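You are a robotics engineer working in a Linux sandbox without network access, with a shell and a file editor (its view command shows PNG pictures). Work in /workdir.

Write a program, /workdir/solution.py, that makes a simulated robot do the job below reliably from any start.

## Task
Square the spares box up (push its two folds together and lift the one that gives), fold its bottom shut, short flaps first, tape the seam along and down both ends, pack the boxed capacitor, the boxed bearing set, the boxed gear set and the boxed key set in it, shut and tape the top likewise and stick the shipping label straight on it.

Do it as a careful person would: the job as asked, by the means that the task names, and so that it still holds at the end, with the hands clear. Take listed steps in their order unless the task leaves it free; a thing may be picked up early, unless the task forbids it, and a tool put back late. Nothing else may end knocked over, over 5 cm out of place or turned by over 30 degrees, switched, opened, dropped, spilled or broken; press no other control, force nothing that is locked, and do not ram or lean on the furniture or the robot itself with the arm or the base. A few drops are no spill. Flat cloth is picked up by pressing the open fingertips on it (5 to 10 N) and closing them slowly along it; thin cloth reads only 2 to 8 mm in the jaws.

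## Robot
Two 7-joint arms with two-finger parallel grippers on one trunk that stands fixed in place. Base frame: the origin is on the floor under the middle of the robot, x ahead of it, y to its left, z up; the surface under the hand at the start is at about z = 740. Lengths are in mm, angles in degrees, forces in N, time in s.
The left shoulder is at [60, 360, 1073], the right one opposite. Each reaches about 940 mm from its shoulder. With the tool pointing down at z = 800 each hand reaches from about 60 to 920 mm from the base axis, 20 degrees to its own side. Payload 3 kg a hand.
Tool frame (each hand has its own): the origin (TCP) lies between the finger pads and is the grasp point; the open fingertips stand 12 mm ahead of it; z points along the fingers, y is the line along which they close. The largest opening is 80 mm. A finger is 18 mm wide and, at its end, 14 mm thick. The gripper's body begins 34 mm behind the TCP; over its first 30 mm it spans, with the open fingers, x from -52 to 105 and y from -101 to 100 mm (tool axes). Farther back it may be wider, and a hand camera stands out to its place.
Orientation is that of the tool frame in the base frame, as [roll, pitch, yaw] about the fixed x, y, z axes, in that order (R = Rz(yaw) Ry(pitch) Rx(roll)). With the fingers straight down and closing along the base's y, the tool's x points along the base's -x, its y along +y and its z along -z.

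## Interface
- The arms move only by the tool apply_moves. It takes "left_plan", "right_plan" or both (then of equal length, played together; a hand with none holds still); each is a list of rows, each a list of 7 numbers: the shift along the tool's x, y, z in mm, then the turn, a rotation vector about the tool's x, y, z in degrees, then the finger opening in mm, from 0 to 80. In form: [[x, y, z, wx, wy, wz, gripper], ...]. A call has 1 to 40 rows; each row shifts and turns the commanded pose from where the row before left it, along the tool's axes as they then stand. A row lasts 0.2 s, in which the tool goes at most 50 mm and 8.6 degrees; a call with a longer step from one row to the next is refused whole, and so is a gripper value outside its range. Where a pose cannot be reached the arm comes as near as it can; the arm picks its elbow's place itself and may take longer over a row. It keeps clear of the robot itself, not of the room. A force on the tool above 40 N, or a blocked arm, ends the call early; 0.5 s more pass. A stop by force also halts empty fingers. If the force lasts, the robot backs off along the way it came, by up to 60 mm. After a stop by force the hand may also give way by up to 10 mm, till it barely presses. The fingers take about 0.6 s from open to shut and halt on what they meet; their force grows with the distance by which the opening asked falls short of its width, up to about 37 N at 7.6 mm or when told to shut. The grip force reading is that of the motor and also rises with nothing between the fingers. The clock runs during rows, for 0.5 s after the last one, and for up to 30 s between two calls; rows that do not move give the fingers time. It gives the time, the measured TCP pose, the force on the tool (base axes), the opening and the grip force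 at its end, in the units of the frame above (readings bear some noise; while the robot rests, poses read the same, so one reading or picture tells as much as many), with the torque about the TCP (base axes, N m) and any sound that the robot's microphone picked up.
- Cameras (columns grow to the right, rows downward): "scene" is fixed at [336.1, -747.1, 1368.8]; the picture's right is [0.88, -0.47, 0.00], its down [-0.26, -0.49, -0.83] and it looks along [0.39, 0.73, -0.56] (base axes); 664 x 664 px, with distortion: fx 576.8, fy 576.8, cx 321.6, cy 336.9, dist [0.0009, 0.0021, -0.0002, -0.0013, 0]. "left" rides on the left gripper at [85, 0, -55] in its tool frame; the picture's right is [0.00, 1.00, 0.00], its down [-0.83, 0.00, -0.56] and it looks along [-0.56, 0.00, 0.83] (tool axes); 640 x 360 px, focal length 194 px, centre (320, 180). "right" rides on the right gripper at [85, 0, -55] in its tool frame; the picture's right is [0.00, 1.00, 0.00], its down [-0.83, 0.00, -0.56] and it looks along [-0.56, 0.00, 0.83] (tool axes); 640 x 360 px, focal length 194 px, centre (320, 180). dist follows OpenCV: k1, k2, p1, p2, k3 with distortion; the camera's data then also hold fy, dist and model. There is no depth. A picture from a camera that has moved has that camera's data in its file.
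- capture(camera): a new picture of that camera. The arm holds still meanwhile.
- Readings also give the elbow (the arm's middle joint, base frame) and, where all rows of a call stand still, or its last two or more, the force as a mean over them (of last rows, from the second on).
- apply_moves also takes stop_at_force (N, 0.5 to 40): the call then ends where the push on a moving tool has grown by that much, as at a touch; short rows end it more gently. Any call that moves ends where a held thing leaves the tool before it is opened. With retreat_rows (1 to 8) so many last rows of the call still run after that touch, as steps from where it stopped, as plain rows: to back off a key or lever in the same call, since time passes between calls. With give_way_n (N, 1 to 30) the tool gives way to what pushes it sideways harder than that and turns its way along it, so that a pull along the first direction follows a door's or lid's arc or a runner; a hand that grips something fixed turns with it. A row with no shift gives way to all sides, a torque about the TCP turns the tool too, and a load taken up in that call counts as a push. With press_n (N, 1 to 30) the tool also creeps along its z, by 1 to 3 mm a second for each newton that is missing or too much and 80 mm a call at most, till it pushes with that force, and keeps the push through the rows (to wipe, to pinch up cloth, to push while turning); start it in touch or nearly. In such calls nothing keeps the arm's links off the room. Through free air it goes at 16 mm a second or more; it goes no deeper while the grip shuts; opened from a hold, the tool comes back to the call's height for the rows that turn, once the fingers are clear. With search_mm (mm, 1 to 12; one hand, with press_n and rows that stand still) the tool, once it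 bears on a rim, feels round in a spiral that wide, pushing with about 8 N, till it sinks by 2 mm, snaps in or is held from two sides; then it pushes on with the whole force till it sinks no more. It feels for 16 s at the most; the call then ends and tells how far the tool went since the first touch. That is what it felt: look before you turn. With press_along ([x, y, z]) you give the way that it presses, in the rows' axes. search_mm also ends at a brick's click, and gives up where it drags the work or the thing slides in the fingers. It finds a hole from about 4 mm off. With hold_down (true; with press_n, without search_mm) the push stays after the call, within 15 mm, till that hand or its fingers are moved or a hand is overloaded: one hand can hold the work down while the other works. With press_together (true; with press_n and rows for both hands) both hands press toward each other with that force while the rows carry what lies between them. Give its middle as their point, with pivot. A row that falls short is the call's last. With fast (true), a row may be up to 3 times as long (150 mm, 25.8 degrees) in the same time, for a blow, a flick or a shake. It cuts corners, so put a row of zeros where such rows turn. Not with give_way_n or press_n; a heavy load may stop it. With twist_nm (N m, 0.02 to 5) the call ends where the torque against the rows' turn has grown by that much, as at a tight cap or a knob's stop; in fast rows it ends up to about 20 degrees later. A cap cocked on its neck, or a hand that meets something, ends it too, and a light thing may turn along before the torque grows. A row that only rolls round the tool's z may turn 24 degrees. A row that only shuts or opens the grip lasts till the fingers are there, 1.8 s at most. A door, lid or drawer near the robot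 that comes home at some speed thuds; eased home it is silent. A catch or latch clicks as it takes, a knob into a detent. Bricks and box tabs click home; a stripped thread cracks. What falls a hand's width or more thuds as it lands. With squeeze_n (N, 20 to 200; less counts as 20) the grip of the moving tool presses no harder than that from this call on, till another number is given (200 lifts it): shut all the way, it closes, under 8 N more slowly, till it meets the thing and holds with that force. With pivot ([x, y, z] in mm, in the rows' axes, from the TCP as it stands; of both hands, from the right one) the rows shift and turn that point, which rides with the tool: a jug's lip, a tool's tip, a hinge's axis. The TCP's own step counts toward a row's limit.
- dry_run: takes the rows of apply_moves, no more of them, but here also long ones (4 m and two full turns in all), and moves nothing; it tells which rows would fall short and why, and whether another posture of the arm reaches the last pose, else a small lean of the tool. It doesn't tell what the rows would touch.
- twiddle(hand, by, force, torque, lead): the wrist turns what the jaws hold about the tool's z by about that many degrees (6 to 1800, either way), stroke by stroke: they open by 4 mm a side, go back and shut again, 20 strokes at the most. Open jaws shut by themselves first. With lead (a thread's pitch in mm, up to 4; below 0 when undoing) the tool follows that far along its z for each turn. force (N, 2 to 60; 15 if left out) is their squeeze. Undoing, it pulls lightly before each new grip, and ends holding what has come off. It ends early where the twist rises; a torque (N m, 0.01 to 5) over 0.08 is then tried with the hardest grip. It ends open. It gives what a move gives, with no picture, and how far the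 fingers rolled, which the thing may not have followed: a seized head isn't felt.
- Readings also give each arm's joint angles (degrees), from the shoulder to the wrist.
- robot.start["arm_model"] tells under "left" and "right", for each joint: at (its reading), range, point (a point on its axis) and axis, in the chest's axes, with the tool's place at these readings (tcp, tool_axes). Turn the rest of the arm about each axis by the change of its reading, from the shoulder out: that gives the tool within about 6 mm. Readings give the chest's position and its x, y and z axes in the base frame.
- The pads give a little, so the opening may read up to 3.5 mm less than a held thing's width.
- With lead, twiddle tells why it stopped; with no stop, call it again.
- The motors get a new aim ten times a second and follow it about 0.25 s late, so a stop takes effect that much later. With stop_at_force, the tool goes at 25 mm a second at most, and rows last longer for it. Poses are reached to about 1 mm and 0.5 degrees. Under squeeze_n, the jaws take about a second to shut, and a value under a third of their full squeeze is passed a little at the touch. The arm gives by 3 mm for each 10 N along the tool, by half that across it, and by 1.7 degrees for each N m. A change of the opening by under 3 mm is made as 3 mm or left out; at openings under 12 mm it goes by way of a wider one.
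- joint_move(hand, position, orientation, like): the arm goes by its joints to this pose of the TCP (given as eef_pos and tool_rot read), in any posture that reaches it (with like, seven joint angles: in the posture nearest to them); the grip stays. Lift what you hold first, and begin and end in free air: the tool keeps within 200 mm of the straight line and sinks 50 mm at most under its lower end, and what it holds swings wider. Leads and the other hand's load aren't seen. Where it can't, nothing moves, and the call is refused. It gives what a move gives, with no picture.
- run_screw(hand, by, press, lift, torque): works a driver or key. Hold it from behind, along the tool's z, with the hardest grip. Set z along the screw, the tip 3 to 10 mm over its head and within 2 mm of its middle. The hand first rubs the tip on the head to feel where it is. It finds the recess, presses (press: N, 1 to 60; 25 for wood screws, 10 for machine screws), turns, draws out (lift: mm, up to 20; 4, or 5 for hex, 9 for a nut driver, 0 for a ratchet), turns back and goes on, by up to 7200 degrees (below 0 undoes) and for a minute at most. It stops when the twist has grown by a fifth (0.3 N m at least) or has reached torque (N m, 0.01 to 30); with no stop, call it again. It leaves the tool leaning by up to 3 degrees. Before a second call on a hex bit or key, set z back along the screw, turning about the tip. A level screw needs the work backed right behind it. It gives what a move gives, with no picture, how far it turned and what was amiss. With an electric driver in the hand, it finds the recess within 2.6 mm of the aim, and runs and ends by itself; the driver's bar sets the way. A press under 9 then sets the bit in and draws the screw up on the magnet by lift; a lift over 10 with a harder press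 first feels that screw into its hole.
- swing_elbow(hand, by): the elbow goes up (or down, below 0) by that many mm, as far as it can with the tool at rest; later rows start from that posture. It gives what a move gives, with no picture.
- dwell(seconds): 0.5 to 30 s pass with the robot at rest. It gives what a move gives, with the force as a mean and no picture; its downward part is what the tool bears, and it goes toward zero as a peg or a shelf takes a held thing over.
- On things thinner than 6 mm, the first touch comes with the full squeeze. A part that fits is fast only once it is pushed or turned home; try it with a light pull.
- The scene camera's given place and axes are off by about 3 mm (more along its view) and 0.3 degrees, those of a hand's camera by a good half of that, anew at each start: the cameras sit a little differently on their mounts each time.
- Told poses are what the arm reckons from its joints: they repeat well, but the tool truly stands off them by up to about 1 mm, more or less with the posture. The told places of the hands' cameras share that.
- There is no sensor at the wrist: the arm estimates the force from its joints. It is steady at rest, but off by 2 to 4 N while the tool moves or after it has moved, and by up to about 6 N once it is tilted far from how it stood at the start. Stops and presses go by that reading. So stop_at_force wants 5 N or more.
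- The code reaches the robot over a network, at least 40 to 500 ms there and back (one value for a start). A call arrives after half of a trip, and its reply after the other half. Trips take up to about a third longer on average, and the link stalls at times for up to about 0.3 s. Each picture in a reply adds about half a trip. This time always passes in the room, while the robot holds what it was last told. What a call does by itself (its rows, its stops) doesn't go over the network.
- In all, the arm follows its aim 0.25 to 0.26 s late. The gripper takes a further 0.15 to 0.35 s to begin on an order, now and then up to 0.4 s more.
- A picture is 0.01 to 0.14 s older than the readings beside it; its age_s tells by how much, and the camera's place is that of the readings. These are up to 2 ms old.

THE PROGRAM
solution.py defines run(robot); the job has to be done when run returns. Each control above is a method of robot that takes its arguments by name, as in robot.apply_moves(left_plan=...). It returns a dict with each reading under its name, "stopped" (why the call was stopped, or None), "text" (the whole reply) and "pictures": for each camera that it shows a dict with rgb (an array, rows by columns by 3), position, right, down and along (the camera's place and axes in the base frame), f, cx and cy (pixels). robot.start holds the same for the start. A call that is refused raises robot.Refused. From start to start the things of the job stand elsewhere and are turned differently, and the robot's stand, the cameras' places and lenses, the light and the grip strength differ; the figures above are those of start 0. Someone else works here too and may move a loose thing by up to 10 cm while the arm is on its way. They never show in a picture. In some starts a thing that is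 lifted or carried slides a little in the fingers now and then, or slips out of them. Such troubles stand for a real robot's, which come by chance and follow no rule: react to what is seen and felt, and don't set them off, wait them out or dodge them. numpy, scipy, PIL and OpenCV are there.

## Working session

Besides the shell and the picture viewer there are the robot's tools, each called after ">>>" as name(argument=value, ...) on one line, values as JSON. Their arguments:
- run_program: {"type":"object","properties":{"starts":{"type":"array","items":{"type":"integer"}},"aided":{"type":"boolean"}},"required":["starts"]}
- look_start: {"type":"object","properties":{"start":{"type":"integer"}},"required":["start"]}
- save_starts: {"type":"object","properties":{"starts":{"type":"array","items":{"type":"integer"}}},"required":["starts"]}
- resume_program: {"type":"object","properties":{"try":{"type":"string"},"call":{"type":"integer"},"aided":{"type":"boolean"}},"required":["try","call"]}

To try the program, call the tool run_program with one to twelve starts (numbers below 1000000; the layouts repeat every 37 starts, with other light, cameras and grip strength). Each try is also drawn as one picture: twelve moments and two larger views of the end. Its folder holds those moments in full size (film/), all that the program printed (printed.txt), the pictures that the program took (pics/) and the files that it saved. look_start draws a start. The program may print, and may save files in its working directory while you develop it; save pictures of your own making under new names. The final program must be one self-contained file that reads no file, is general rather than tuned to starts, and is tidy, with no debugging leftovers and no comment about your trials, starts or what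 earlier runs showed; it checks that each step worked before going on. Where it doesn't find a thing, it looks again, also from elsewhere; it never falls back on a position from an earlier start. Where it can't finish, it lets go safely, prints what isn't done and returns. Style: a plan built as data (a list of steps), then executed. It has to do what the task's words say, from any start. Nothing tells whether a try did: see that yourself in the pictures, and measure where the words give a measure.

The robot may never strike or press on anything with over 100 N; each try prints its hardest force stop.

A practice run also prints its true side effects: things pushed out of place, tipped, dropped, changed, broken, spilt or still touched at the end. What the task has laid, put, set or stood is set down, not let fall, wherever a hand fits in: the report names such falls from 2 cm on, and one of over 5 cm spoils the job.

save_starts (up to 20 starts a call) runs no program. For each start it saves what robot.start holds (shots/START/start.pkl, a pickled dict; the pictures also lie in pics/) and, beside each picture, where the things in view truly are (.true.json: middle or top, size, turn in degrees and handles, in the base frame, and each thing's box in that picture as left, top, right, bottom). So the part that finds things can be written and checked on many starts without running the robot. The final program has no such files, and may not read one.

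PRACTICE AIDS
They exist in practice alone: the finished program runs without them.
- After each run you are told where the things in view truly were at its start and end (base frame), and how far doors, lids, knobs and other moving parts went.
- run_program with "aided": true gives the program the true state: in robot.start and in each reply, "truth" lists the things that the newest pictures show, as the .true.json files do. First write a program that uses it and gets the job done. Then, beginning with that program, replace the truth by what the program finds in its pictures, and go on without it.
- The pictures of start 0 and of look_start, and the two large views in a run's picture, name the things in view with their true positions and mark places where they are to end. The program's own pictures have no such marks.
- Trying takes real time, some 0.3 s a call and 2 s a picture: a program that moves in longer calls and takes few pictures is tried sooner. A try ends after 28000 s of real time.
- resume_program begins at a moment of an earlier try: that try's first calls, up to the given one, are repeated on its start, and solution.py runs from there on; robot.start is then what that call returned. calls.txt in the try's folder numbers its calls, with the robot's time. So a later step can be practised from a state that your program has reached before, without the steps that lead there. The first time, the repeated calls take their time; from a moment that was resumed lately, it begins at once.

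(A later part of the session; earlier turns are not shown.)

>>> run_program(starts=[128,142,129,132,113,124,125,144,145,116,120,111])

```text
start 128: the program ran to its end; ended at 1039 s after 448 calls; force stops 0; side effects: none; picture: runs/084_start128/film.png
truly, at the start (base frame, mm): spares box middle [726.0, -21.0, 742.0], turned -84.0 degrees; boxed capacitor middle [707.0, 300.0, 767.0], turned -79.0 degrees; spares box inside top [682.0, -25.0, 818.0], turned -84.0 degrees; boxed bearing set middle [725.0, 200.0, 766.0], turned -74.0 degrees; boxed gear set middle [809.0, 323.0, 769.0], turned -84.0 degrees; boxed key set middle [838.0, 224.0, 765.0], turned -68.0 degrees; shipping label middle [949.0, -295.0, 815.0], turned -90.0 degrees; spares box back bottom flap middle [653.0, -179.0, 751.0], turned to 0.0 degrees (shut 90.0, open 0.0); spares box right bottom flap middle [661.0, -213.0, 744.0], turned to -0.0 degrees (shut 90.0, open 0.0); spares box front bottom flap middle [638.0, -30.0, 742.0], turned to 0.0 degrees (shut 90.0, open 0.0); spares box back wall middle [742.0, -170.0, 751.0], turned to 178.0 degrees (shut 90.0, open 0.0); spares box left bottom flap middle [638.0, 6.0, 748.0], turned to 0.0 degrees (shut 90.0, open 0.0); spares box right wall middle [745.0, -205.0, 744.0], turned to 2.0 degrees (shut 90.0, open 0.0); picking board middle [772.0, 264.0, 746.0], turned -77.0 degrees; spares box left wall middle [722.0, 14.0, 748.0], turned to 2.0 degrees (shut 90.0, open 0.0); spares box back top flap middle [830.0, -160.0, 751.0], turned to 0.0 degrees (shut 90.0, open 0.0)
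truly, at the end (base frame, mm): spares box middle [644.0, -87.0, 792.0], turned 169.0 degrees; shipping label middle [653.0, -43.0, 845.0], turned -101.0 degrees; spares box front top flap middle [651.0, -50.0, 843.0], turned to 90.2 degrees (shut 90.0, open 0.0); spares box back top flap middle [665.0, 26.0, 843.0], turned to 90.1 degrees (shut 90.0, open 0.0); spares box right top flap middle [586.0, 3.0, 839.0], turned to 89.9 degrees (shut 90.0, open 0.0); spares box left top flap middle [731.0, -26.0, 839.0], turned to 89.9 degrees (shut 90.0, open 0.0); spares box back wall middle [673.0, 64.0, 792.0], turned to 90.4 degrees (shut 90.0, open 0.0); spares box right wall middle [549.0, 10.0, 792.0], turned to 89.6 degrees (shut 90.0, open 0.0); spares box left wall middle [768.0, -33.0, 792.0], turned to 89.6 degrees (shut 90.0, open 0.0); spares box front bottom flap middle [651.0, -50.0, 742.0], turned to 90.0 degrees (shut 90.0, open 0.0); picking board middle [772.0, 264.0, 746.0], turned -77.0 degrees
truly, parts that move: spares box back bottom flap turns from 90 (shut) to 0 (open) degrees: 0 at the start, -9.6 to 90.3 on the way, 90 at the end; spares box right bottom flap turns from 90 (shut) to 0 (open) degrees: -0 at the start, -1.2 to 114.4 on the way, 89.7 at the end; spares box front bottom flap turns from 90 (shut) to 0 (open) degrees: 0 at the start, -0.4 to 90.3 on the way, 90 at the end; spares box back wall turns from 90 (shut) to 0 (open) degrees: 178 at the start, 46.2 to 178 on the way, 90.4 at the end; spares box left bottom flap turns from 90 (shut) to 0 (open) degrees: 0 at the start, -3.3 to 114.5 on the way, 89.7 at the end; spares box right wall turns from 90 (shut) to 0 (open) degrees: 2 at the start, 2 to 133.8 on the way, 89.6 at the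 end; spares box left wall turns from 90 (shut) to 0 (open) degrees: 2 at the start, 2 to 133.8 on the way, 89.6 at the end; spares box back top flap turns from 90 (shut) to 0 (open) degrees: 0 at the start, -60.9 to 90.2 on the way, 90.1 at the end
end 24@426 stick the labe t1038

start 142: the program ran to its end; ended at 1090 s after 453 calls; force stops 0; side effects: none; picture: runs/084_start142/film.png
truly, at the start (base frame, mm): spares box middle [725.0, -170.0, 742.0], turned -90.0 degrees; boxed capacitor middle [841.0, 145.0, 767.0], turned 93.0 degrees; spares box inside top [680.0, -170.0, 818.0], turned -90.0 degrees; boxed bearing set middle [837.0, 247.0, 766.0], turned 98.0 degrees; boxed gear set middle [737.0, 137.0, 769.0], turned 88.0 degrees; boxed key set middle [722.0, 238.0, 765.0], turned 104.0 degrees; shipping label middle [949.0, -395.0, 815.0], turned -90.0 degrees; picking board middle [782.0, 189.0, 746.0], turned 95.0 degrees; spares box front bottom flap middle [636.0, -170.0, 742.0], turned to 0.0 degrees (shut 90.0, open 0.0); spares box left bottom flap middle [640.0, -135.0, 748.0], turned to 0.0 degrees (shut 90.0, open 0.0); spares box back bottom flap middle [636.0, -320.0, 751.0], turned to 0.0 degrees (shut 90.0, open 0.0); spares box right bottom flap middle [640.0, -355.0, 744.0], turned to -0.0 degrees (shut 90.0, open 0.0); spares box left wall middle [725.0, -135.0, 748.0], turned to 2.0 degrees (shut 90.0, open 0.0); spares box back wall middle [725.0, -320.0, 751.0], turned to 178.0 degrees (shut 90.0, open 0.0); spares box right wall middle [725.0, -355.0, 744.0], turned to 2.0 degrees (shut 90.0, open 0.0); spares box left top flap middle [810.0, -135.0, 748.0], turned to 0.0 degrees (shut 90.0, open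 0.0)
truly, at the end (base frame, mm): spares box middle [656.0, -163.0, 792.0], turned 169.0 degrees; shipping label middle [661.0, -118.0, 845.0], turned -101.0 degrees; spares box front top flap middle [663.0, -126.0, 843.0], turned to 90.3 degrees (shut 90.0, open 0.0); spares box back top flap middle [678.0, -50.0, 843.0], turned to 90.2 degrees (shut 90.0, open 0.0); spares box right top flap middle [598.0, -73.0, 839.0], turned to 90.0 degrees (shut 90.0, open 0.0); spares box left top flap middle [743.0, -102.0, 839.0], turned to 90.0 degrees (shut 90.0, open 0.0); spares box back wall middle [685.0, -12.0, 792.0], turned to 90.2 degrees (shut 90.0, open 0.0); spares box right wall middle [561.0, -66.0, 792.0], turned to 89.8 degrees (shut 90.0, open 0.0); spares box left wall middle [780.0, -109.0, 792.0], turned to 89.8 degrees (shut 90.0, open 0.0); spares box front bottom flap middle [663.0, -126.0, 742.0], turned to 90.0 degrees (shut 90.0, open 0.0); picking board middle [782.0, 189.0, 746.0], turned 95.0 degrees
truly, parts that move: spares box front bottom flap turns from 90 (shut) to 0 (open) degrees: 0 at the start, -0.2 to 90.3 on the way, 90 at the end; spares box left bottom flap turns from 90 (shut) to 0 (open) degrees: 0 at the start, -1.5 to 114.5 on the way, 89.7 at the end; spares box back bottom flap turns from 90 (shut) to 0 (open) degrees: 0 at the start, -9.3 to 90.3 on the way, 90 at the end; spares box right bottom flap turns from 90 (shut) to 0 (open) degrees: -0 at the start, -2.5 to 114.7 on the way, 89.7 at the end; spares box left wall turns from 90 (shut) to 0 (open) degrees: 2 at the start, 2 to 132.4 on the way, 89.8 at the end; spares box back wall turns from 90 (shut) to 0 (open) degrees: 178 at the start, 47.6 to 178 on the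 way, 90.2 at the end; spares box right wall turns from 90 (shut) to 0 (open) degrees: 2 at the start, 2 to 132.4 on the way, 89.8 at the end; spares box left top flap turns from 90 (shut) to 0 (open) degrees: 0 at the start, 0 to 114.5 on the way, 90 at the end
end 24@432 stick the labe t1090

start 129: the program ran to its end; ended at 1170 s after 478 calls; force stops 0; side effects: none; picture: runs/084_start129/film.png
truly, at the start (base frame, mm): spares box middle [583.0, -135.0, 742.0], turned -96.0 degrees; boxed capacitor middle [724.0, 195.0, 767.0], turned -167.0 degrees; spares box inside top [538.0, -131.0, 818.0], turned -96.0 degrees; boxed bearing set middle [624.0, 172.0, 766.0], turned -162.0 degrees; boxed gear set middle [750.0, 93.0, 769.0], turned -172.0 degrees; boxed key set middle [653.0, 61.0, 765.0], turned -155.0 degrees; shipping label middle [797.0, -350.0, 815.0], turned -95.0 degrees; spares box back wall middle [567.0, -285.0, 751.0], turned to 178.0 degrees (shut 90.0, open 0.0); picking board middle [690.0, 129.0, 746.0], turned -164.0 degrees; spares box back bottom flap middle [479.0, -275.0, 751.0], turned to 0.0 degrees (shut 90.0, open 0.0); spares box right wall middle [564.0, -320.0, 744.0], turned to 2.0 degrees (shut 90.0, open 0.0); spares box right bottom flap middle [479.0, -311.0, 744.0], turned to -0.0 degrees (shut 90.0, open 0.0); spares box back top flap middle [656.0, -294.0, 751.0], turned to 0.0 degrees (shut 90.0, open 0.0); spares box right top flap middle [648.0, -328.0, 744.0], turned to -0.0 degrees (shut 90.0, open 0.0); spares box front bottom flap middle [494.0, -126.0, 742.0], turned to 0.0 degrees (shut 90.0, open 0.0); spares box left wall middle [586.0, -100.0, 748.0], turned to 2.0 degrees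 (shut 90.0, open 0.0)
truly, at the end (base frame, mm): spares box middle [628.0, -206.0, 792.0], turned 172.0 degrees; shipping label middle [631.0, -163.0, 845.0], turned -99.0 degrees; spares box front top flap middle [634.0, -169.0, 843.0], turned to 90.2 degrees (shut 90.0, open 0.0); spares box back top flap middle [644.0, -92.0, 843.0], turned to 90.2 degrees (shut 90.0, open 0.0); spares box right top flap middle [566.0, -119.0, 839.0], turned to 89.9 degrees (shut 90.0, open 0.0); spares box left top flap middle [712.0, -141.0, 839.0], turned to 89.9 degrees (shut 90.0, open 0.0); spares box back wall middle [650.0, -54.0, 792.0], turned to 90.4 degrees (shut 90.0, open 0.0); spares box right wall middle [528.0, -114.0, 792.0], turned to 89.6 degrees (shut 90.0, open 0.0); spares box left wall middle [750.0, -147.0, 792.0], turned to 89.6 degrees (shut 90.0, open 0.0); picking board middle [690.0, 129.0, 746.0], turned -164.0 degrees; label feeder middle [823.0, -353.0, 777.0], turned -95.0 degrees; red tape gun middle [571.0, -505.0, 769.0], turned -11.0 degrees
truly, parts that move: spares box back wall turns from 90 (shut) to 0 (open) degrees: 178 at the start, 45.6 to 178 on the way, 90.4 at the end; spares box back bottom flap turns from 90 (shut) to 0 (open) degrees: 0 at the start, -10 to 90.3 on the way, 90 at the end; spares box right wall turns from 90 (shut) to 0 (open) degrees: 2 at the start, 2 to 134.4 on the way, 89.6 at the end; spares box right bottom flap turns from 90 (shut) to 0 (open) degrees: -0 at the start, -1.2 to 115.1 on the way, 89.7 at the end; spares box back top flap turns from 90 (shut) to 0 (open) degrees: 0 at the start, -61.6 to 90.3 on the way, 90.2 at the end; spares box right top flap turns from 90 (shut) to 0 (open) degrees: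 -0 at the start, -0.1 to 114.8 on the way, 89.9 at the end; spares box front bottom flap turns from 90 (shut) to 0 (open) degrees: 0 at the start, -0.8 to 90.3 on the way, 90 at the end; spares box left wall turns from 90 (shut) to 0 (open) degrees: 2 at the start, 2 to 134.4 on the way, 89.6 at the end
end 24@457 stick the labe t1169

start 132: the program ran to its end; ended at 1135 s after 467 calls; force stops 0; side effects: none; picture: runs/084_start132/film.png
truly, at the start (base frame, mm): spares box middle [597.0, -134.0, 742.0], turned -102.0 degrees; boxed capacitor middle [713.0, 216.0, 767.0], turned 170.0 degrees; spares box inside top [553.0, -125.0, 818.0], turned -102.0 degrees; boxed bearing set middle [612.0, 233.0, 766.0], turned 176.0 degrees; boxed gear set middle [698.0, 112.0, 769.0], turned 166.0 degrees; boxed key set middle [596.0, 119.0, 765.0], turned -178.0 degrees; shipping label middle [851.0, -286.0, 815.0], turned -52.0 degrees; spares box back wall middle [566.0, -280.0, 751.0], turned to 178.0 degrees (shut 90.0, open 0.0); spares box back top flap middle [653.0, -298.0, 751.0], turned to 0.0 degrees (shut 90.0, open 0.0); picking board middle [656.0, 167.0, 746.0], turned 173.0 degrees; spares box right wall middle [559.0, -315.0, 744.0], turned to 2.0 degrees (shut 90.0, open 0.0); spares box right top flap middle [642.0, -332.0, 744.0], turned to -0.0 degrees (shut 90.0, open 0.0); spares box back bottom flap middle [480.0, -262.0, 751.0], turned to 0.0 degrees (shut 90.0, open 0.0); spares box right bottom flap middle [476.0, -297.0, 744.0], turned to -0.0 degrees (shut 90.0, open 0.0); spares box front top flap middle [684.0, -152.0, 742.0], turned to 0.0 degrees (shut 90.0, open 0.0); spares box left wall middle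 [604.0, -99.0, 748.0], turned to 2.0 degrees (shut 90.0, open 0.0)
truly, at the end (base frame, mm): spares box middle [621.0, -172.0, 792.0], turned -179.0 degrees; shipping label middle [851.0, -286.0, 815.0], turned -52.0 degrees; spares box right top flap middle [546.0, -97.0, 841.0], turned to 87.2 degrees (shut 90.0, open 0.0); spares box right wall middle [508.0, -97.0, 792.0], turned to 89.8 degrees (shut 90.0, open 0.0); spares box back top flap middle [619.0, -49.0, 867.0], turned to 52.0 degrees (shut 90.0, open 0.0); spares box front top flap middle [620.0, -142.0, 866.0], turned to 52.4 degrees (shut 90.0, open 0.0); spares box back wall middle [618.0, -19.0, 792.0], turned to 90.2 degrees (shut 90.0, open 0.0); spares box left top flap middle [693.0, -94.0, 841.0], turned to 87.2 degrees (shut 90.0, open 0.0); spares box left bottom flap middle [693.0, -94.0, 745.0], turned to 89.7 degrees (shut 90.0, open 0.0); spares box left wall middle [731.0, -94.0, 792.0], turned to 89.8 degrees (shut 90.0, open 0.0); picking board middle [656.0, 167.0, 746.0], turned 173.0 degrees; red tape gun middle [702.0, -534.0, 827.0], turned 22.0 degrees
truly, parts that move: spares box back wall turns from 90 (shut) to 0 (open) degrees: 178 at the start, 46 to 178 on the way, 90.2 at the end; spares box back top flap turns from 90 (shut) to 0 (open) degrees: 0 at the start, -60.7 to 89.5 on the way, 52 at the end; spares box right wall turns from 90 (shut) to 0 (open) degrees: 2 at the start, 2 to 134 on the way, 89.8 at the end; spares box right top flap turns from 90 (shut) to 0 (open) degrees: -0 at the start, -0.9 to 114.7 on the way, 87.2 at the end; spares box back bottom flap turns from 90 (shut) to 0 (open) degrees: 0 at the start, -10 to 90.1 on the way, 90 at the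 end; spares box right bottom flap turns from 90 (shut) to 0 (open) degrees: -0 at the start, -2 to 114.7 on the way, 89.7 at the end; spares box front top flap turns from 90 (shut) to 0 (open) degrees: 0 at the start, -61.2 to 90.3 on the way, 52.4 at the end; spares box left wall turns from 90 (shut) to 0 (open) degrees: 2 at the start, 2 to 134 on the way, 89.8 at the end
tape the top: the right hand stopped (stopped in row 10 (right hand): the held thing left the tool; the commanded pose is now the measured one)
   refused joint_move it found no way there; nothing moved
tape the top: the right hand stopped (out of reach)
tape the top: the right hand stopped (out of reach)
tape the top: the right hand stopped (out of reach)
tape the top: the right hand stopped (out of reach)
FAILED 21@334 tape the top t1134

start 113: the program ran to its end; ended at 1183 s after 509 calls; force stops 0; side effects: none; picture: runs/084_start113/film.png
truly, at the start (base frame, mm): spares box middle [658.0, -131.0, 742.0], turned -93.0 degrees; boxed capacitor middle [580.0, 218.0, 767.0], turned -47.0 degrees; spares box inside top [613.0, -128.0, 818.0], turned -93.0 degrees; boxed bearing set middle [649.0, 143.0, 766.0], turned -42.0 degrees; boxed gear set middle [655.0, 292.0, 769.0], turned -52.0 degrees; boxed key set middle [731.0, 223.0, 765.0], turned -36.0 degrees; shipping label middle [886.0, -375.0, 815.0], turned -103.0 degrees; picking board middle [654.0, 222.0, 746.0], turned -45.0 degrees; spares box back bottom flap middle [562.0, -276.0, 751.0], turned to 0.0 degrees (shut 90.0, open 0.0); spares box front bottom flap middle [569.0, -126.0, 742.0], turned to 0.0 degrees (shut 90.0, open 0.0); spares box left bottom flap middle [575.0, -91.0,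 748.0], turned to 0.0 degrees (shut 90.0, open 0.0); spares box right bottom flap middle [564.0, -311.0, 744.0], turned to -0.0 degrees (shut 90.0, open 0.0); spares box back wall middle [651.0, -280.0, 751.0], turned to 178.0 degrees (shut 90.0, open 0.0); spares box left wall middle [660.0, -95.0, 748.0], turned to 2.0 degrees (shut 90.0, open 0.0); spares box right wall middle [649.0, -316.0, 744.0], turned to 2.0 degrees (shut 90.0, open 0.0); spares box back top flap middle [740.0, -284.0, 751.0], turned to 0.0 degrees (shut 90.0, open 0.0)
truly, at the end (base frame, mm): spares box middle [620.0, -164.0, 792.0], turned 178.0 degrees; shipping label middle [621.0, -115.0, 845.0], turned -93.0 degrees; spares box front top flap middle [622.0, -126.0, 843.0], turned to 90.1 degrees (shut 90.0, open 0.0); spares box back top flap middle [623.0, -48.0, 843.0], turned to 90.0 degrees (shut 90.0, open 0.0); spares box right top flap middle [549.0, -84.0, 839.0], turned to 89.8 degrees (shut 90.0, open 0.0); spares box left top flap middle [696.0, -90.0, 839.0], turned to 89.8 degrees (shut 90.0, open 0.0); spares box back wall middle [624.0, -10.0, 792.0], turned to 90.7 degrees (shut 90.0, open 0.0); spares box right wall middle [511.0, -83.0, 792.0], turned to 89.3 degrees (shut 90.0, open 0.0); picking board middle [654.0, 222.0, 746.0], turned -45.0 degrees
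truly, parts that move: spares box back bottom flap turns from 90 (shut) to 0 (open) degrees: 0 at the start, -4.8 to 90.2 on the way, 90 at the end; spares box front bottom flap turns from 90 (shut) to 0 (open) degrees: 0 at the start, -0.5 to 90.3 on the way, 90 at the end; spares box left bottom flap turns from 90 (shut) to 0 (open) degrees: 0 at the start, -2.3 to 114.3 on the way, 89.7 at the end; spares box right bottom flap turns from 90 (shut) to 0 (open) degrees: -0 at the start, -0.4 to 114.6 on the way, 89.7 at the end; spares box back wall turns from 90 (shut) to 0 (open) degrees: 178 at the start, 45.8 to 178 on the way, 90.7 at the end; spares box left wall turns from 90 (shut) to 0 (open) degrees: 2 at the start, 2 to 134.2 on the way, 89.3 at the end; spares box right wall turns from 90 (shut) to 0 (open) degrees: 2 at the start, 2 to 134.2 on the way, 89.3 at the end; spares box back top flap turns from 90 (shut) to 0 (open) degrees: 0 at the start, -60.5 to 90.1 on the way, 90 at the end
pack the gear set: the hand missed the gear set
end 24@487 stick the labe t1182

start 124: the program ran to its end; ended at 1233 s after 517 calls; force stops 0; side effects: none; picture: runs/084_start124/film.png
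truly, at the start (base frame, mm): spares box middle [525.0, -120.0, 742.0], turned -90.0 degrees; boxed capacitor middle [696.0, 230.0, 767.0], turned 147.0 degrees; spares box inside top [480.0, -120.0, 818.0], turned -90.0 degrees; boxed bearing set middle [610.0, 286.0, 766.0], turned 152.0 degrees; boxed gear set middle [641.0, 141.0, 769.0], turned 142.0 degrees; boxed key set middle [551.0, 188.0, 765.0], turned 159.0 degrees; shipping label middle [749.0, -345.0, 815.0], turned -90.0 degrees; spares box back top flap middle [614.0, -270.0, 751.0], turned to 0.0 degrees (shut 90.0, open 0.0); spares box back wall middle [525.0, -270.0, 751.0], turned to 178.0 degrees (shut 90.0, open 0.0); spares box front top flap middle [614.0, -120.0, 742.0], turned to 0.0 degrees (shut 90.0, open 0.0); spares box right top flap middle [610.0, -305.0, 744.0], turned to -0.0 degrees (shut 90.0, open 0.0); spares box right wall middle [525.0, -305.0, 744.0], turned to 2.0 degrees (shut 90.0, open 0.0); spares box left top flap middle [610.0, -85.0, 748.0], turned to 0.0 degrees (shut 90.0, open 0.0); spares box left wall middle [525.0, -85.0, 748.0], turned to 2.0 degrees (shut 90.0, open 0.0); spares box back bottom flap middle [436.0, -270.0, 751.0], turned to 0.0 degrees (shut 90.0, open 0.0); picking board middle [625.0, 208.0, 746.0], turned 150.0 degrees
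truly, at the end (base frame, mm): spares box middle [576.0, -147.0, 792.0], turned 170.0 degrees; shipping label middle [580.0, -100.0, 845.0], turned -101.0 degrees; spares box front top flap middle [583.0, -109.0, 843.0], turned to 90.1 degrees (shut 90.0, open 0.0); spares box back top flap middle [595.0, -33.0, 843.0], turned to 90.1 degrees (shut 90.0, open 0.0); spares box right top flap middle [516.0, -57.0, 839.0], turned to 89.8 degrees (shut 90.0, open 0.0); spares box left top flap middle [661.0, -84.0, 839.0], turned to 89.8 degrees (shut 90.0, open 0.0); spares box back wall middle [602.0, 5.0, 792.0], turned to 90.7 degrees (shut 90.0, open 0.0); spares box right wall middle [479.0, -51.0, 792.0], turned to 89.3 degrees (shut 90.0, open 0.0); spares box left wall middle [699.0, -91.0, 792.0], turned to 89.3 degrees (shut 90.0, open 0.0); picking board middle [625.0, 208.0, 746.0], turned 150.0 degrees; label feeder middle [775.0, -345.0, 777.0], turned -90.0 degrees; red tape gun middle [537.0, -489.0, 769.0], turned 0.0 degrees
truly, parts that move: spares box back top flap turns from 90 (shut) to 0 (open) degrees: 0 at the start, -61.8 to 90.1 on the way, 90.1 at the end; spares box back wall turns from 90 (shut) to 0 (open) degrees: 178 at the start, 46 to 178 on the way, 90.7 at the end; spares box front top flap turns from 90 (shut) to 0 (open) degrees: 0 at the start, -61.7 to 90.3 on the way, 90.1 at the end; spares box right top flap turns from 90 (shut) to 0 (open) degrees: -0 at the start, -1.5 to 114.4 on the way, 89.8 at the end; spares box right wall turns from 90 (shut) to 0 (open) degrees: 2 at the start, 2 to 134 on the way, 89.3 at the end; spares box left top flap turns from 90 (shut) to 0 (open) degrees: 0 at the start, 0 to 114.6 on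 the way, 89.8 at the end; spares box left wall turns from 90 (shut) to 0 (open) degrees: 2 at the start, 2 to 134 on the way, 89.3 at the end; spares box back bottom flap turns from 90 (shut) to 0 (open) degrees: 0 at the start, -9.3 to 90.2 on the way, 90 at the end
pack the capacitor: the left hand stopped (stopped in row 4 (left hand): the held thing left the tool; the commanded pose is now the measured one)
pack the capacitor: the hand met the capacitor instead of taking it
end 24@494 stick the labe t1232

start 125: the program ran to its end; ended at 1047 s after 447 calls; force stops 0; side effects: none; picture: runs/084_start125/film.png
truly, at the start (base frame, mm): spares box middle [733.0, -152.0, 742.0], turned -98.0 degrees; boxed capacitor middle [764.0, 121.0, 767.0], turned -31.0 degrees; spares box inside top [689.0, -145.0, 818.0], turned -98.0 degrees; boxed bearing set middle [851.0, 69.0, 766.0], turned -26.0 degrees; boxed gear set middle [815.0, 213.0, 769.0], turned -36.0 degrees; boxed key set middle [908.0, 169.0, 765.0], turned -19.0 degrees; shipping label middle [889.0, -390.0, 815.0], turned -90.0 degrees; spares box back bottom flap middle [623.0, -287.0, 751.0], turned to 0.0 degrees (shut 90.0, open 0.0); spares box right bottom flap middle [622.0, -322.0, 744.0], turned to -0.0 degrees (shut 90.0, open 0.0); spares box back wall middle [711.0, -300.0, 751.0], turned to 178.0 degrees (shut 90.0, open 0.0); spares box front bottom flap middle [645.0, -139.0, 742.0], turned to 0.0 degrees (shut 90.0, open 0.0); spares box right wall middle [706.0, -335.0, 744.0], turned to 2.0 degrees (shut 90.0, open 0.0); spares box left bottom flap middle [654.0, -104.0, 748.0], turned to 0.0 degrees (shut 90.0, open 0.0); red tape gun middle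 [678.0, -492.0, 769.0], turned 3.0 degrees; spares box left wall middle [738.0, -117.0, 748.0], turned to 2.0 degrees (shut 90.0, open 0.0); spares box back top flap middle [799.0, -313.0, 751.0], turned to 0.0 degrees (shut 90.0, open 0.0)
truly, at the end (base frame, mm): spares box middle [628.0, -205.0, 792.0], turned -178.0 degrees; shipping label middle [633.0, -156.0, 845.0], turned -88.0 degrees; spares box front top flap middle [627.0, -167.0, 843.0], turned to 90.2 degrees (shut 90.0, open 0.0); spares box back top flap middle [623.0, -90.0, 843.0], turned to 90.1 degrees (shut 90.0, open 0.0); spares box right top flap middle [551.0, -131.0, 839.0], turned to 89.9 degrees (shut 90.0, open 0.0); spares box left top flap middle [698.0, -126.0, 839.0], turned to 89.9 degrees (shut 90.0, open 0.0); spares box back wall middle [621.0, -52.0, 792.0], turned to 90.5 degrees (shut 90.0, open 0.0); spares box right wall middle [513.0, -133.0, 792.0], turned to 89.5 degrees (shut 90.0, open 0.0); spares box left wall middle [736.0, -124.0, 792.0], turned to 89.5 degrees (shut 90.0, open 0.0); red tape gun middle [675.0, -496.0, 769.0], turned 4.0 degrees
truly, parts that move: spares box back bottom flap turns from 90 (shut) to 0 (open) degrees: 0 at the start, -9.5 to 90.2 on the way, 90 at the end; spares box right bottom flap turns from 90 (shut) to 0 (open) degrees: -0 at the start, -1.3 to 114.6 on the way, 89.7 at the end; spares box back wall turns from 90 (shut) to 0 (open) degrees: 178 at the start, 46 to 178 on the way, 90.5 at the end; spares box front bottom flap turns from 90 (shut) to 0 (open) degrees: 0 at the start, -1.1 to 90.3 on the way, 90 at the end; spares box right wall turns from 90 (shut) to 0 (open) degrees: 2 at the start, 2 to 134 on the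 way, 89.5 at the end; spares box left bottom flap turns from 90 (shut) to 0 (open) degrees: 0 at the start, -2.8 to 114.4 on the way, 89.7 at the end; spares box left wall turns from 90 (shut) to 0 (open) degrees: 2 at the start, 2 to 134 on the way, 89.5 at the end; spares box back top flap turns from 90 (shut) to 0 (open) degrees: 0 at the start, -60.6 to 90.2 on the way, 90.1 at the end
end 24@425 stick the labe t1047

start 144: the program ran to its end; ended at 1022 s after 458 calls; force stops 0; side effects: none; picture: runs/084_start144/film.png
truly, at the start (base frame, mm): spares box middle [616.0, -190.0, 742.0], turned -68.0 degrees; boxed capacitor middle [635.0, 117.0, 767.0], turned -39.0 degrees; spares box inside top [574.0, -207.0, 818.0], turned -68.0 degrees; boxed bearing set middle [715.0, 53.0, 766.0], turned -33.0 degrees; boxed gear set middle [698.0, 201.0, 769.0], turned -44.0 degrees; boxed key set middle [784.0, 145.0, 765.0], turned -27.0 degrees; shipping label middle [913.0, -353.0, 815.0], turned -66.0 degrees; spares box back bottom flap middle [588.0, -362.0, 751.0], turned to 0.0 degrees (shut 90.0, open 0.0); spares box back wall middle [671.0, -330.0, 751.0], turned to 178.0 degrees (shut 90.0, open 0.0); spares box front bottom flap middle [533.0, -223.0, 742.0], turned to 0.0 degrees (shut 90.0, open 0.0); spares box back top flap middle [754.0, -297.0, 751.0], turned to 0.0 degrees (shut 90.0, open 0.0); spares box left bottom flap middle [524.0, -189.0, 748.0], turned to 0.0 degrees (shut 90.0, open 0.0); spares box left wall middle [603.0, -157.0, 748.0], turned to 2.0 degrees (shut 90.0, open 0.0); spares box front top flap middle [698.0, -157.0, 742.0], turned to 0.0 degrees (shut 90.0, open 0.0); spares box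 left top flap middle [682.0, -126.0, 748.0], turned to 0.0 degrees (shut 90.0, open 0.0); picking board middle [708.0, 132.0, 746.0], turned -36.0 degrees
truly, at the end (base frame, mm): spares box middle [626.0, -236.0, 792.0], turned 179.0 degrees; shipping label middle [624.0, -189.0, 845.0], turned -91.0 degrees; spares box front top flap middle [627.0, -198.0, 843.0], turned to 90.3 degrees (shut 90.0, open 0.0); spares box back top flap middle [629.0, -121.0, 843.0], turned to 90.2 degrees (shut 90.0, open 0.0); spares box right top flap middle [554.0, -157.0, 839.0], turned to 89.9 degrees (shut 90.0, open 0.0); spares box left top flap middle [702.0, -161.0, 839.0], turned to 89.9 degrees (shut 90.0, open 0.0); spares box back wall middle [630.0, -82.0, 792.0], turned to 90.2 degrees (shut 90.0, open 0.0); spares box right wall middle [516.0, -156.0, 792.0], turned to 89.8 degrees (shut 90.0, open 0.0); spares box left wall middle [740.0, -162.0, 792.0], turned to 89.8 degrees (shut 90.0, open 0.0); picking board middle [708.0, 132.0, 746.0], turned -36.0 degrees
truly, parts that move: spares box back bottom flap turns from 90 (shut) to 0 (open) degrees: 0 at the start, -9.5 to 90.3 on the way, 90 at the end; spares box back wall turns from 90 (shut) to 0 (open) degrees: 178 at the start, 45.8 to 178 on the way, 90.2 at the end; spares box front bottom flap turns from 90 (shut) to 0 (open) degrees: 0 at the start, -0.6 to 90.3 on the way, 90 at the end; spares box back top flap turns from 90 (shut) to 0 (open) degrees: 0 at the start, -61.3 to 90.3 on the way, 90.2 at the end; spares box left bottom flap turns from 90 (shut) to 0 (open) degrees: 0 at the start, -2.3 to 114.7 on the way, 89.7 at the end; spares box left wall turns from 90 (shut) to 0 (open)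 degrees: 2 at the start, 2 to 134.2 on the way, 89.8 at the end; spares box front top flap turns from 90 (shut) to 0 (open) degrees: 0 at the start, -60.8 to 90.3 on the way, 90.3 at the end; spares box left top flap turns from 90 (shut) to 0 (open) degrees: 0 at the start, 0 to 114.6 on the way, 89.9 at the end
end 24@436 stick the labe t1021

start 145: the program ran to its end; ended at 1039 s after 446 calls; force stops 1, the hardest at 40 N; side effects: none; picture: runs/084_start145/film.png
truly, at the start (base frame, mm): spares box middle [564.0, -92.0, 742.0], turned -104.0 degrees; boxed capacitor middle [683.0, 147.0, 767.0], turned 25.0 degrees; spares box inside top [520.0, -81.0, 818.0], turned -104.0 degrees; boxed bearing set middle [776.0, 190.0, 766.0], turned 30.0 degrees; boxed gear set middle [636.0, 240.0, 769.0], turned 20.0 degrees; boxed key set middle [724.0, 292.0, 765.0], turned 37.0 degrees; shipping label middle [819.0, -366.0, 815.0], turned -55.0 degrees; picking board middle [702.0, 219.0, 746.0], turned 28.0 degrees; spares box back top flap middle [613.0, -259.0, 751.0], turned to 0.0 degrees (shut 90.0, open 0.0); spares box back wall middle [527.0, -237.0, 751.0], turned to 178.0 degrees (shut 90.0, open 0.0); spares box right top flap middle [601.0, -292.0, 744.0], turned to -0.0 degrees (shut 90.0, open 0.0); spares box right wall middle [518.0, -271.0, 744.0], turned to 2.0 degrees (shut 90.0, open 0.0); spares box front top flap middle [650.0, -114.0, 742.0], turned to 0.0 degrees (shut 90.0, open 0.0); spares box back bottom flap middle [441.0, -215.0, 751.0], turned to 0.0 degrees (shut 90.0, open 0.0); spares box left top flap middle [655.0, -79.0, 748.0], turned to 0.0 degrees (shut 90.0, open 0.0); spares box right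 bottom flap middle [436.0, -250.0, 744.0], turned to -0.0 degrees (shut 90.0, open 0.0)
truly, at the end (base frame, mm): spares box middle [599.0, -148.0, 792.0], turned 177.0 degrees; shipping label middle [604.0, -104.0, 845.0], turned -93.0 degrees; spares box back top flap middle [603.0, -33.0, 843.0], turned to 90.2 degrees (shut 90.0, open 0.0); spares box front top flap middle [601.0, -110.0, 843.0], turned to 90.2 degrees (shut 90.0, open 0.0); spares box right top flap middle [529.0, -67.0, 839.0], turned to 89.9 degrees (shut 90.0, open 0.0); spares box left top flap middle [676.0, -76.0, 839.0], turned to 89.9 degrees (shut 90.0, open 0.0); spares box back wall middle [605.0, 5.0, 792.0], turned to 91.0 degrees (shut 90.0, open 0.0); spares box right wall middle [491.0, -65.0, 792.0], turned to 89.0 degrees (shut 90.0, open 0.0); spares box left wall middle [714.0, -77.0, 792.0], turned to 89.0 degrees (shut 90.0, open 0.0); picking board middle [702.0, 219.0, 746.0], turned 28.0 degrees
truly, parts that move: spares box back top flap turns from 90 (shut) to 0 (open) degrees: 0 at the start, -61.5 to 90.3 on the way, 90.2 at the end; spares box back wall turns from 90 (shut) to 0 (open) degrees: 178 at the start, 46.9 to 178 on the way, 91 at the end; spares box right top flap turns from 90 (shut) to 0 (open) degrees: -0 at the start, -0.3 to 114.4 on the way, 89.9 at the end; spares box right wall turns from 90 (shut) to 0 (open) degrees: 2 at the start, 2 to 133.1 on the way, 89 at the end; spares box front top flap turns from 90 (shut) to 0 (open) degrees: 0 at the start, -60.9 to 90.3 on the way, 90.2 at the end; spares box back bottom flap turns from 90 (shut) to 0 (open) degrees: 0 at the start, -9.8 to 90.3 on the way, 90 at the end; spares box left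 top flap turns from 90 (shut) to 0 (open) degrees: 0 at the start, -0.6 to 114.9 on the way, 89.9 at the end; spares box right bottom flap turns from 90 (shut) to 0 (open) degrees: -0 at the start, -2.5 to 114.7 on the way, 89.7 at the end
end 24@425 stick the labe t1038

start 116: the program ran to its end; ended at 1144 s after 461 calls; force stops 0; side effects: none; picture: runs/084_start116/film.png
truly, at the start (base frame, mm): spares box middle [550.0, -41.0, 742.0], turned -116.0 degrees; boxed capacitor middle [643.0, 406.0, 767.0], turned -102.0 degrees; spares box inside top [510.0, -21.0, 818.0], turned -116.0 degrees; boxed bearing set middle [622.0, 306.0, 766.0], turned -97.0 degrees; boxed gear set middle [747.0, 387.0, 769.0], turned -107.0 degrees; boxed key set middle [736.0, 286.0, 765.0], turned -90.0 degrees; shipping label middle [736.0, -181.0, 815.0], turned -103.0 degrees; spares box back top flap middle [563.0, -215.0, 751.0], turned to 0.0 degrees (shut 90.0, open 0.0); spares box front top flap middle [630.0, -81.0, 742.0], turned to 0.0 degrees (shut 90.0, open 0.0); spares box left top flap middle [642.0, -47.0, 748.0], turned to 0.0 degrees (shut 90.0, open 0.0); label feeder middle [762.0, -187.0, 777.0], turned -103.0 degrees; spares box back wall middle [483.0, -175.0, 751.0], turned to 178.0 degrees (shut 90.0, open 0.0); spares box right top flap middle [544.0, -245.0, 744.0], turned to -0.0 degrees (shut 90.0, open 0.0); spares box left wall middle [566.0, -10.0, 748.0], turned to 2.0 degrees (shut 90.0, open 0.0); spares box right wall middle [468.0, -207.0, 744.0], turned to 2.0 degrees (shut 90.0, open 0.0); spares box back bottom flap middle [404.0, -136.0, 751.0], turned to 0.0 degrees (shut 90.0, open 0.0)
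truly, at the end (base frame, mm): spares box middle [563.0, 31.0, 792.0], turned 174.0 degrees; shipping label middle [568.0, 76.0, 845.0], turned -96.0 degrees; spares box front top flap middle [567.0, 69.0, 843.0], turned to 90.1 degrees (shut 90.0, open 0.0); spares box back top flap middle [574.0, 146.0, 843.0], turned to 90.1 degrees (shut 90.0, open 0.0); spares box right top flap middle [497.0, 114.0, 839.0], turned to 89.8 degrees (shut 90.0, open 0.0); spares box left top flap middle [644.0, 100.0, 839.0], turned to 89.8 degrees (shut 90.0, open 0.0); spares box back wall middle [577.0, 184.0, 792.0], turned to 90.2 degrees (shut 90.0, open 0.0); spares box right wall middle [459.0, 118.0, 792.0], turned to 89.8 degrees (shut 90.0, open 0.0); spares box left wall middle [682.0, 97.0, 792.0], turned to 89.8 degrees (shut 90.0, open 0.0); picking board middle [690.0, 348.0, 746.0], turned -99.0 degrees; label feeder middle [762.0, -187.0, 777.0], turned -103.0 degrees
truly, parts that move: spares box back top flap turns from 90 (shut) to 0 (open) degrees: 0 at the start, -60.8 to 90.1 on the way, 90.1 at the end; spares box front top flap turns from 90 (shut) to 0 (open) degrees: 0 at the start, -60.5 to 90.3 on the way, 90.1 at the end; spares box left top flap turns from 90 (shut) to 0 (open) degrees: 0 at the start, 0 to 115.5 on the way, 89.8 at the end; spares box back wall turns from 90 (shut) to 0 (open) degrees: 178 at the start, 45.4 to 178 on the way, 90.2 at the end; spares box right top flap turns from 90 (shut) to 0 (open) degrees: -0 at the start, -1.5 to 114.5 on the way, 89.8 at the end; spares box left wall turns from 90 (shut) to 0 (open) degrees: 2 at the start, 2 to 134.5 on the way, 89.8 at the end; spares box right wall turns from 90 (shut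) to 0 (open) degrees: 2 at the start, 2 to 134.5 on the way, 89.8 at the end; spares box back bottom flap turns from 90 (shut) to 0 (open) degrees: 0 at the start, -8 to 90.3 on the way, 90 at the end
end 24@440 stick the labe t1143

start 120: the program ran to its end; ended at 1044 s after 441 calls; force stops 0; side effects: none; picture: runs/084_start120/film.png
truly, at the start (base frame, mm): spares box middle [630.0, -75.0, 742.0], turned -87.0 degrees; boxed capacitor middle [834.0, 227.0, 767.0], turned 135.0 degrees; spares box inside top [585.0, -78.0, 818.0], turned -87.0 degrees; boxed bearing set middle [761.0, 299.0, 766.0], turned 141.0 degrees; boxed gear set middle [762.0, 150.0, 769.0], turned 131.0 degrees; boxed key set middle [683.0, 214.0, 765.0], turned 147.0 degrees; shipping label middle [853.0, -293.0, 815.0], turned -75.0 degrees; spares box back bottom flap middle [549.0, -230.0, 751.0], turned to 0.0 degrees (shut 90.0, open 0.0); spares box right bottom flap middle [555.0, -265.0, 744.0], turned to -0.0 degrees (shut 90.0, open 0.0); spares box back wall middle [638.0, -225.0, 751.0], turned to 178.0 degrees (shut 90.0, open 0.0); spares box right wall middle [640.0, -260.0, 744.0], turned to 2.0 degrees (shut 90.0, open 0.0); spares box back top flap middle [727.0, -220.0, 751.0], turned to 0.0 degrees (shut 90.0, open 0.0); spares box right top flap middle [725.0, -255.0, 744.0], turned to -0.0 degrees (shut 90.0, open 0.0); red tape gun middle [629.0, -474.0, 769.0], turned 3.0 degrees; spares box front bottom flap middle [541.0, -80.0, 742.0], turned to 0.0 degrees (shut 90.0, open 0.0); spares box left bottom flap middle [543.0, -45.0, 748.0], turned to 0.0 degrees (shut 90.0, open 0.0)
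truly, at the end (base frame, mm): spares box middle [571.0, -110.0, 792.0], turned 165.0 degrees; shipping label middle [580.0, -63.0, 845.0], turned -106.0 degrees; spares box front top flap middle [581.0, -73.0, 843.0], turned to 90.3 degrees (shut 90.0, open 0.0); spares box back top flap middle [599.0, 2.0, 843.0], turned to 90.2 degrees (shut 90.0, open 0.0); spares box right top flap middle [519.0, -16.0, 839.0], turned to 90.0 degrees (shut 90.0, open 0.0); spares box left top flap middle [661.0, -55.0, 839.0], turned to 90.0 degrees (shut 90.0, open 0.0); spares box back wall middle [609.0, 39.0, 792.0], turned to 91.1 degrees (shut 90.0, open 0.0); spares box right wall middle [482.0, -6.0, 792.0], turned to 88.9 degrees (shut 90.0, open 0.0); spares box left wall middle [698.0, -64.0, 792.0], turned to 88.9 degrees (shut 90.0, open 0.0); picking board middle [760.0, 219.0, 746.0], turned 138.0 degrees
truly, parts that move: spares box back bottom flap turns from 90 (shut) to 0 (open) degrees: 0 at the start, -9.5 to 90.3 on the way, 90 at the end; spares box right bottom flap turns from 90 (shut) to 0 (open) degrees: -0 at the start, -1.5 to 114.5 on the way, 89.7 at the end; spares box back wall turns from 90 (shut) to 0 (open) degrees: 178 at the start, 46.2 to 178 on the way, 91.1 at the end; spares box right wall turns from 90 (shut) to 0 (open) degrees: 2 at the start, 2 to 133.8 on the way, 88.9 at the end; spares box back top flap turns from 90 (shut) to 0 (open) degrees: 0 at the start, -60.8 to 90.3 on the way, 90.2 at the end; spares box right top flap turns from 90 (shut) to 0 (open) degrees: -0 at the start, -1.5 to 114.6 on the way, 90 at the end; spares box front bottom flap turns from 90 (shut) to 0 (open) degrees: 0 at the start, -0.9 to 90.3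 on the way, 90 at the end; spares box left bottom flap turns from 90 (shut) to 0 (open) degrees: 0 at the start, -3 to 114.6 on the way, 89.7 at the end
end 24@420 stick the labe t1043

start 111: the program ran to its end; ended at 1067 s after 453 calls; force stops 0; side effects: none; picture: runs/084_start111/film.png
truly, at the start (base frame, mm): spares box middle [595.0, -113.0, 742.0], turned 119.0 degrees; boxed capacitor middle [606.0, 237.0, 767.0], turned -20.0 degrees; spares box inside top [634.0, -92.0, 818.0], turned 119.0 degrees; boxed bearing set middle [702.0, 201.0, 766.0], turned -15.0 degrees; boxed gear set middle [640.0, 336.0, 769.0], turned -25.0 degrees; boxed key set middle [739.0, 310.0, 765.0], turned -9.0 degrees; shipping label middle [811.0, -333.0, 815.0], turned -80.0 degrees; picking board middle [671.0, 274.0, 746.0], turned -18.0 degrees; spares box left top flap middle [537.0, -185.0, 748.0], turned to 0.0 degrees (shut 90.0, open 0.0); spares box left wall middle [612.0, -144.0, 748.0], turned to 2.0 degrees (shut 90.0, open 0.0); spares box front top flap middle [517.0, -156.0, 742.0], turned to 0.0 degrees (shut 90.0, open 0.0); spares box left bottom flap middle [686.0, -103.0, 748.0], turned to 0.0 degrees (shut 90.0, open 0.0); spares box right bottom flap middle [581.0, 90.0, 744.0], turned to -0.0 degrees (shut 90.0, open 0.0); spares box back bottom flap middle [601.0, 61.0, 751.0], turned to 0.0 degrees (shut 90.0, open 0.0); spares box front bottom flap middle [673.0, -71.0, 742.0], turned to 0.0 degrees (shut 90.0, open 0.0); label feeder middle [837.0, -329.0, 777.0], turned -80.0 degrees
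truly, at the end (base frame, mm): spares box middle [594.0, -80.0, 792.0], turned -180.0 degrees; shipping label middle [592.0, -35.0, 845.0], turned -90.0 degrees; spares box front top flap middle [594.0, -42.0, 843.0], turned to 90.2 degrees (shut 90.0, open 0.0); spares box back top flap middle [592.0, 35.0, 843.0], turned to 90.2 degrees (shut 90.0, open 0.0); spares box right top flap middle [519.0, -3.0, 839.0], turned to 89.9 degrees (shut 90.0, open 0.0); spares box left top flap middle [666.0, -3.0, 839.0], turned to 89.9 degrees (shut 90.0, open 0.0); spares box back wall middle [591.0, 74.0, 792.0], turned to 90.8 degrees (shut 90.0, open 0.0); spares box right wall middle [481.0, -4.0, 792.0], turned to 89.2 degrees (shut 90.0, open 0.0); spares box left wall middle [705.0, -3.0, 792.0], turned to 89.2 degrees (shut 90.0, open 0.0); picking board middle [671.0, 274.0, 746.0], turned -18.0 degrees
truly, parts that move: spares box left top flap turns from 90 (shut) to 0 (open) degrees: 0 at the start, 0 to 114.8 on the way, 89.9 at the end; spares box left wall turns from 90 (shut) to 0 (open) degrees: 2 at the start, 2 to 134.3 on the way, 89.2 at the end; spares box front top flap turns from 90 (shut) to 0 (open) degrees: 0 at the start, -60.9 to 90.3 on the way, 90.2 at the end; spares box left bottom flap turns from 90 (shut) to 0 (open) degrees: 0 at the start, -2.4 to 114.7 on the way, 89.7 at the end; spares box right bottom flap turns from 90 (shut) to 0 (open) degrees: -0 at the start, -1.9 to 114.6 on the way, 89.7 at the end; spares box back bottom flap turns from 90 (shut) to 0 (open) degrees: 0 at the start, -10.2 to 90.3 on the way, 90 at the end; spares box front bottom flap turns from 90 (shut) to 0 (open) degrees: 0 at the start, -0.5 to 90.3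 on the way, 90 at the end; spares box back wall turns from 90 (shut) to 0 (open) degrees: 178 at the start, 45.7 to 178 on the way, 90.8 at the end
end 24@432 stick the labe t1066
```

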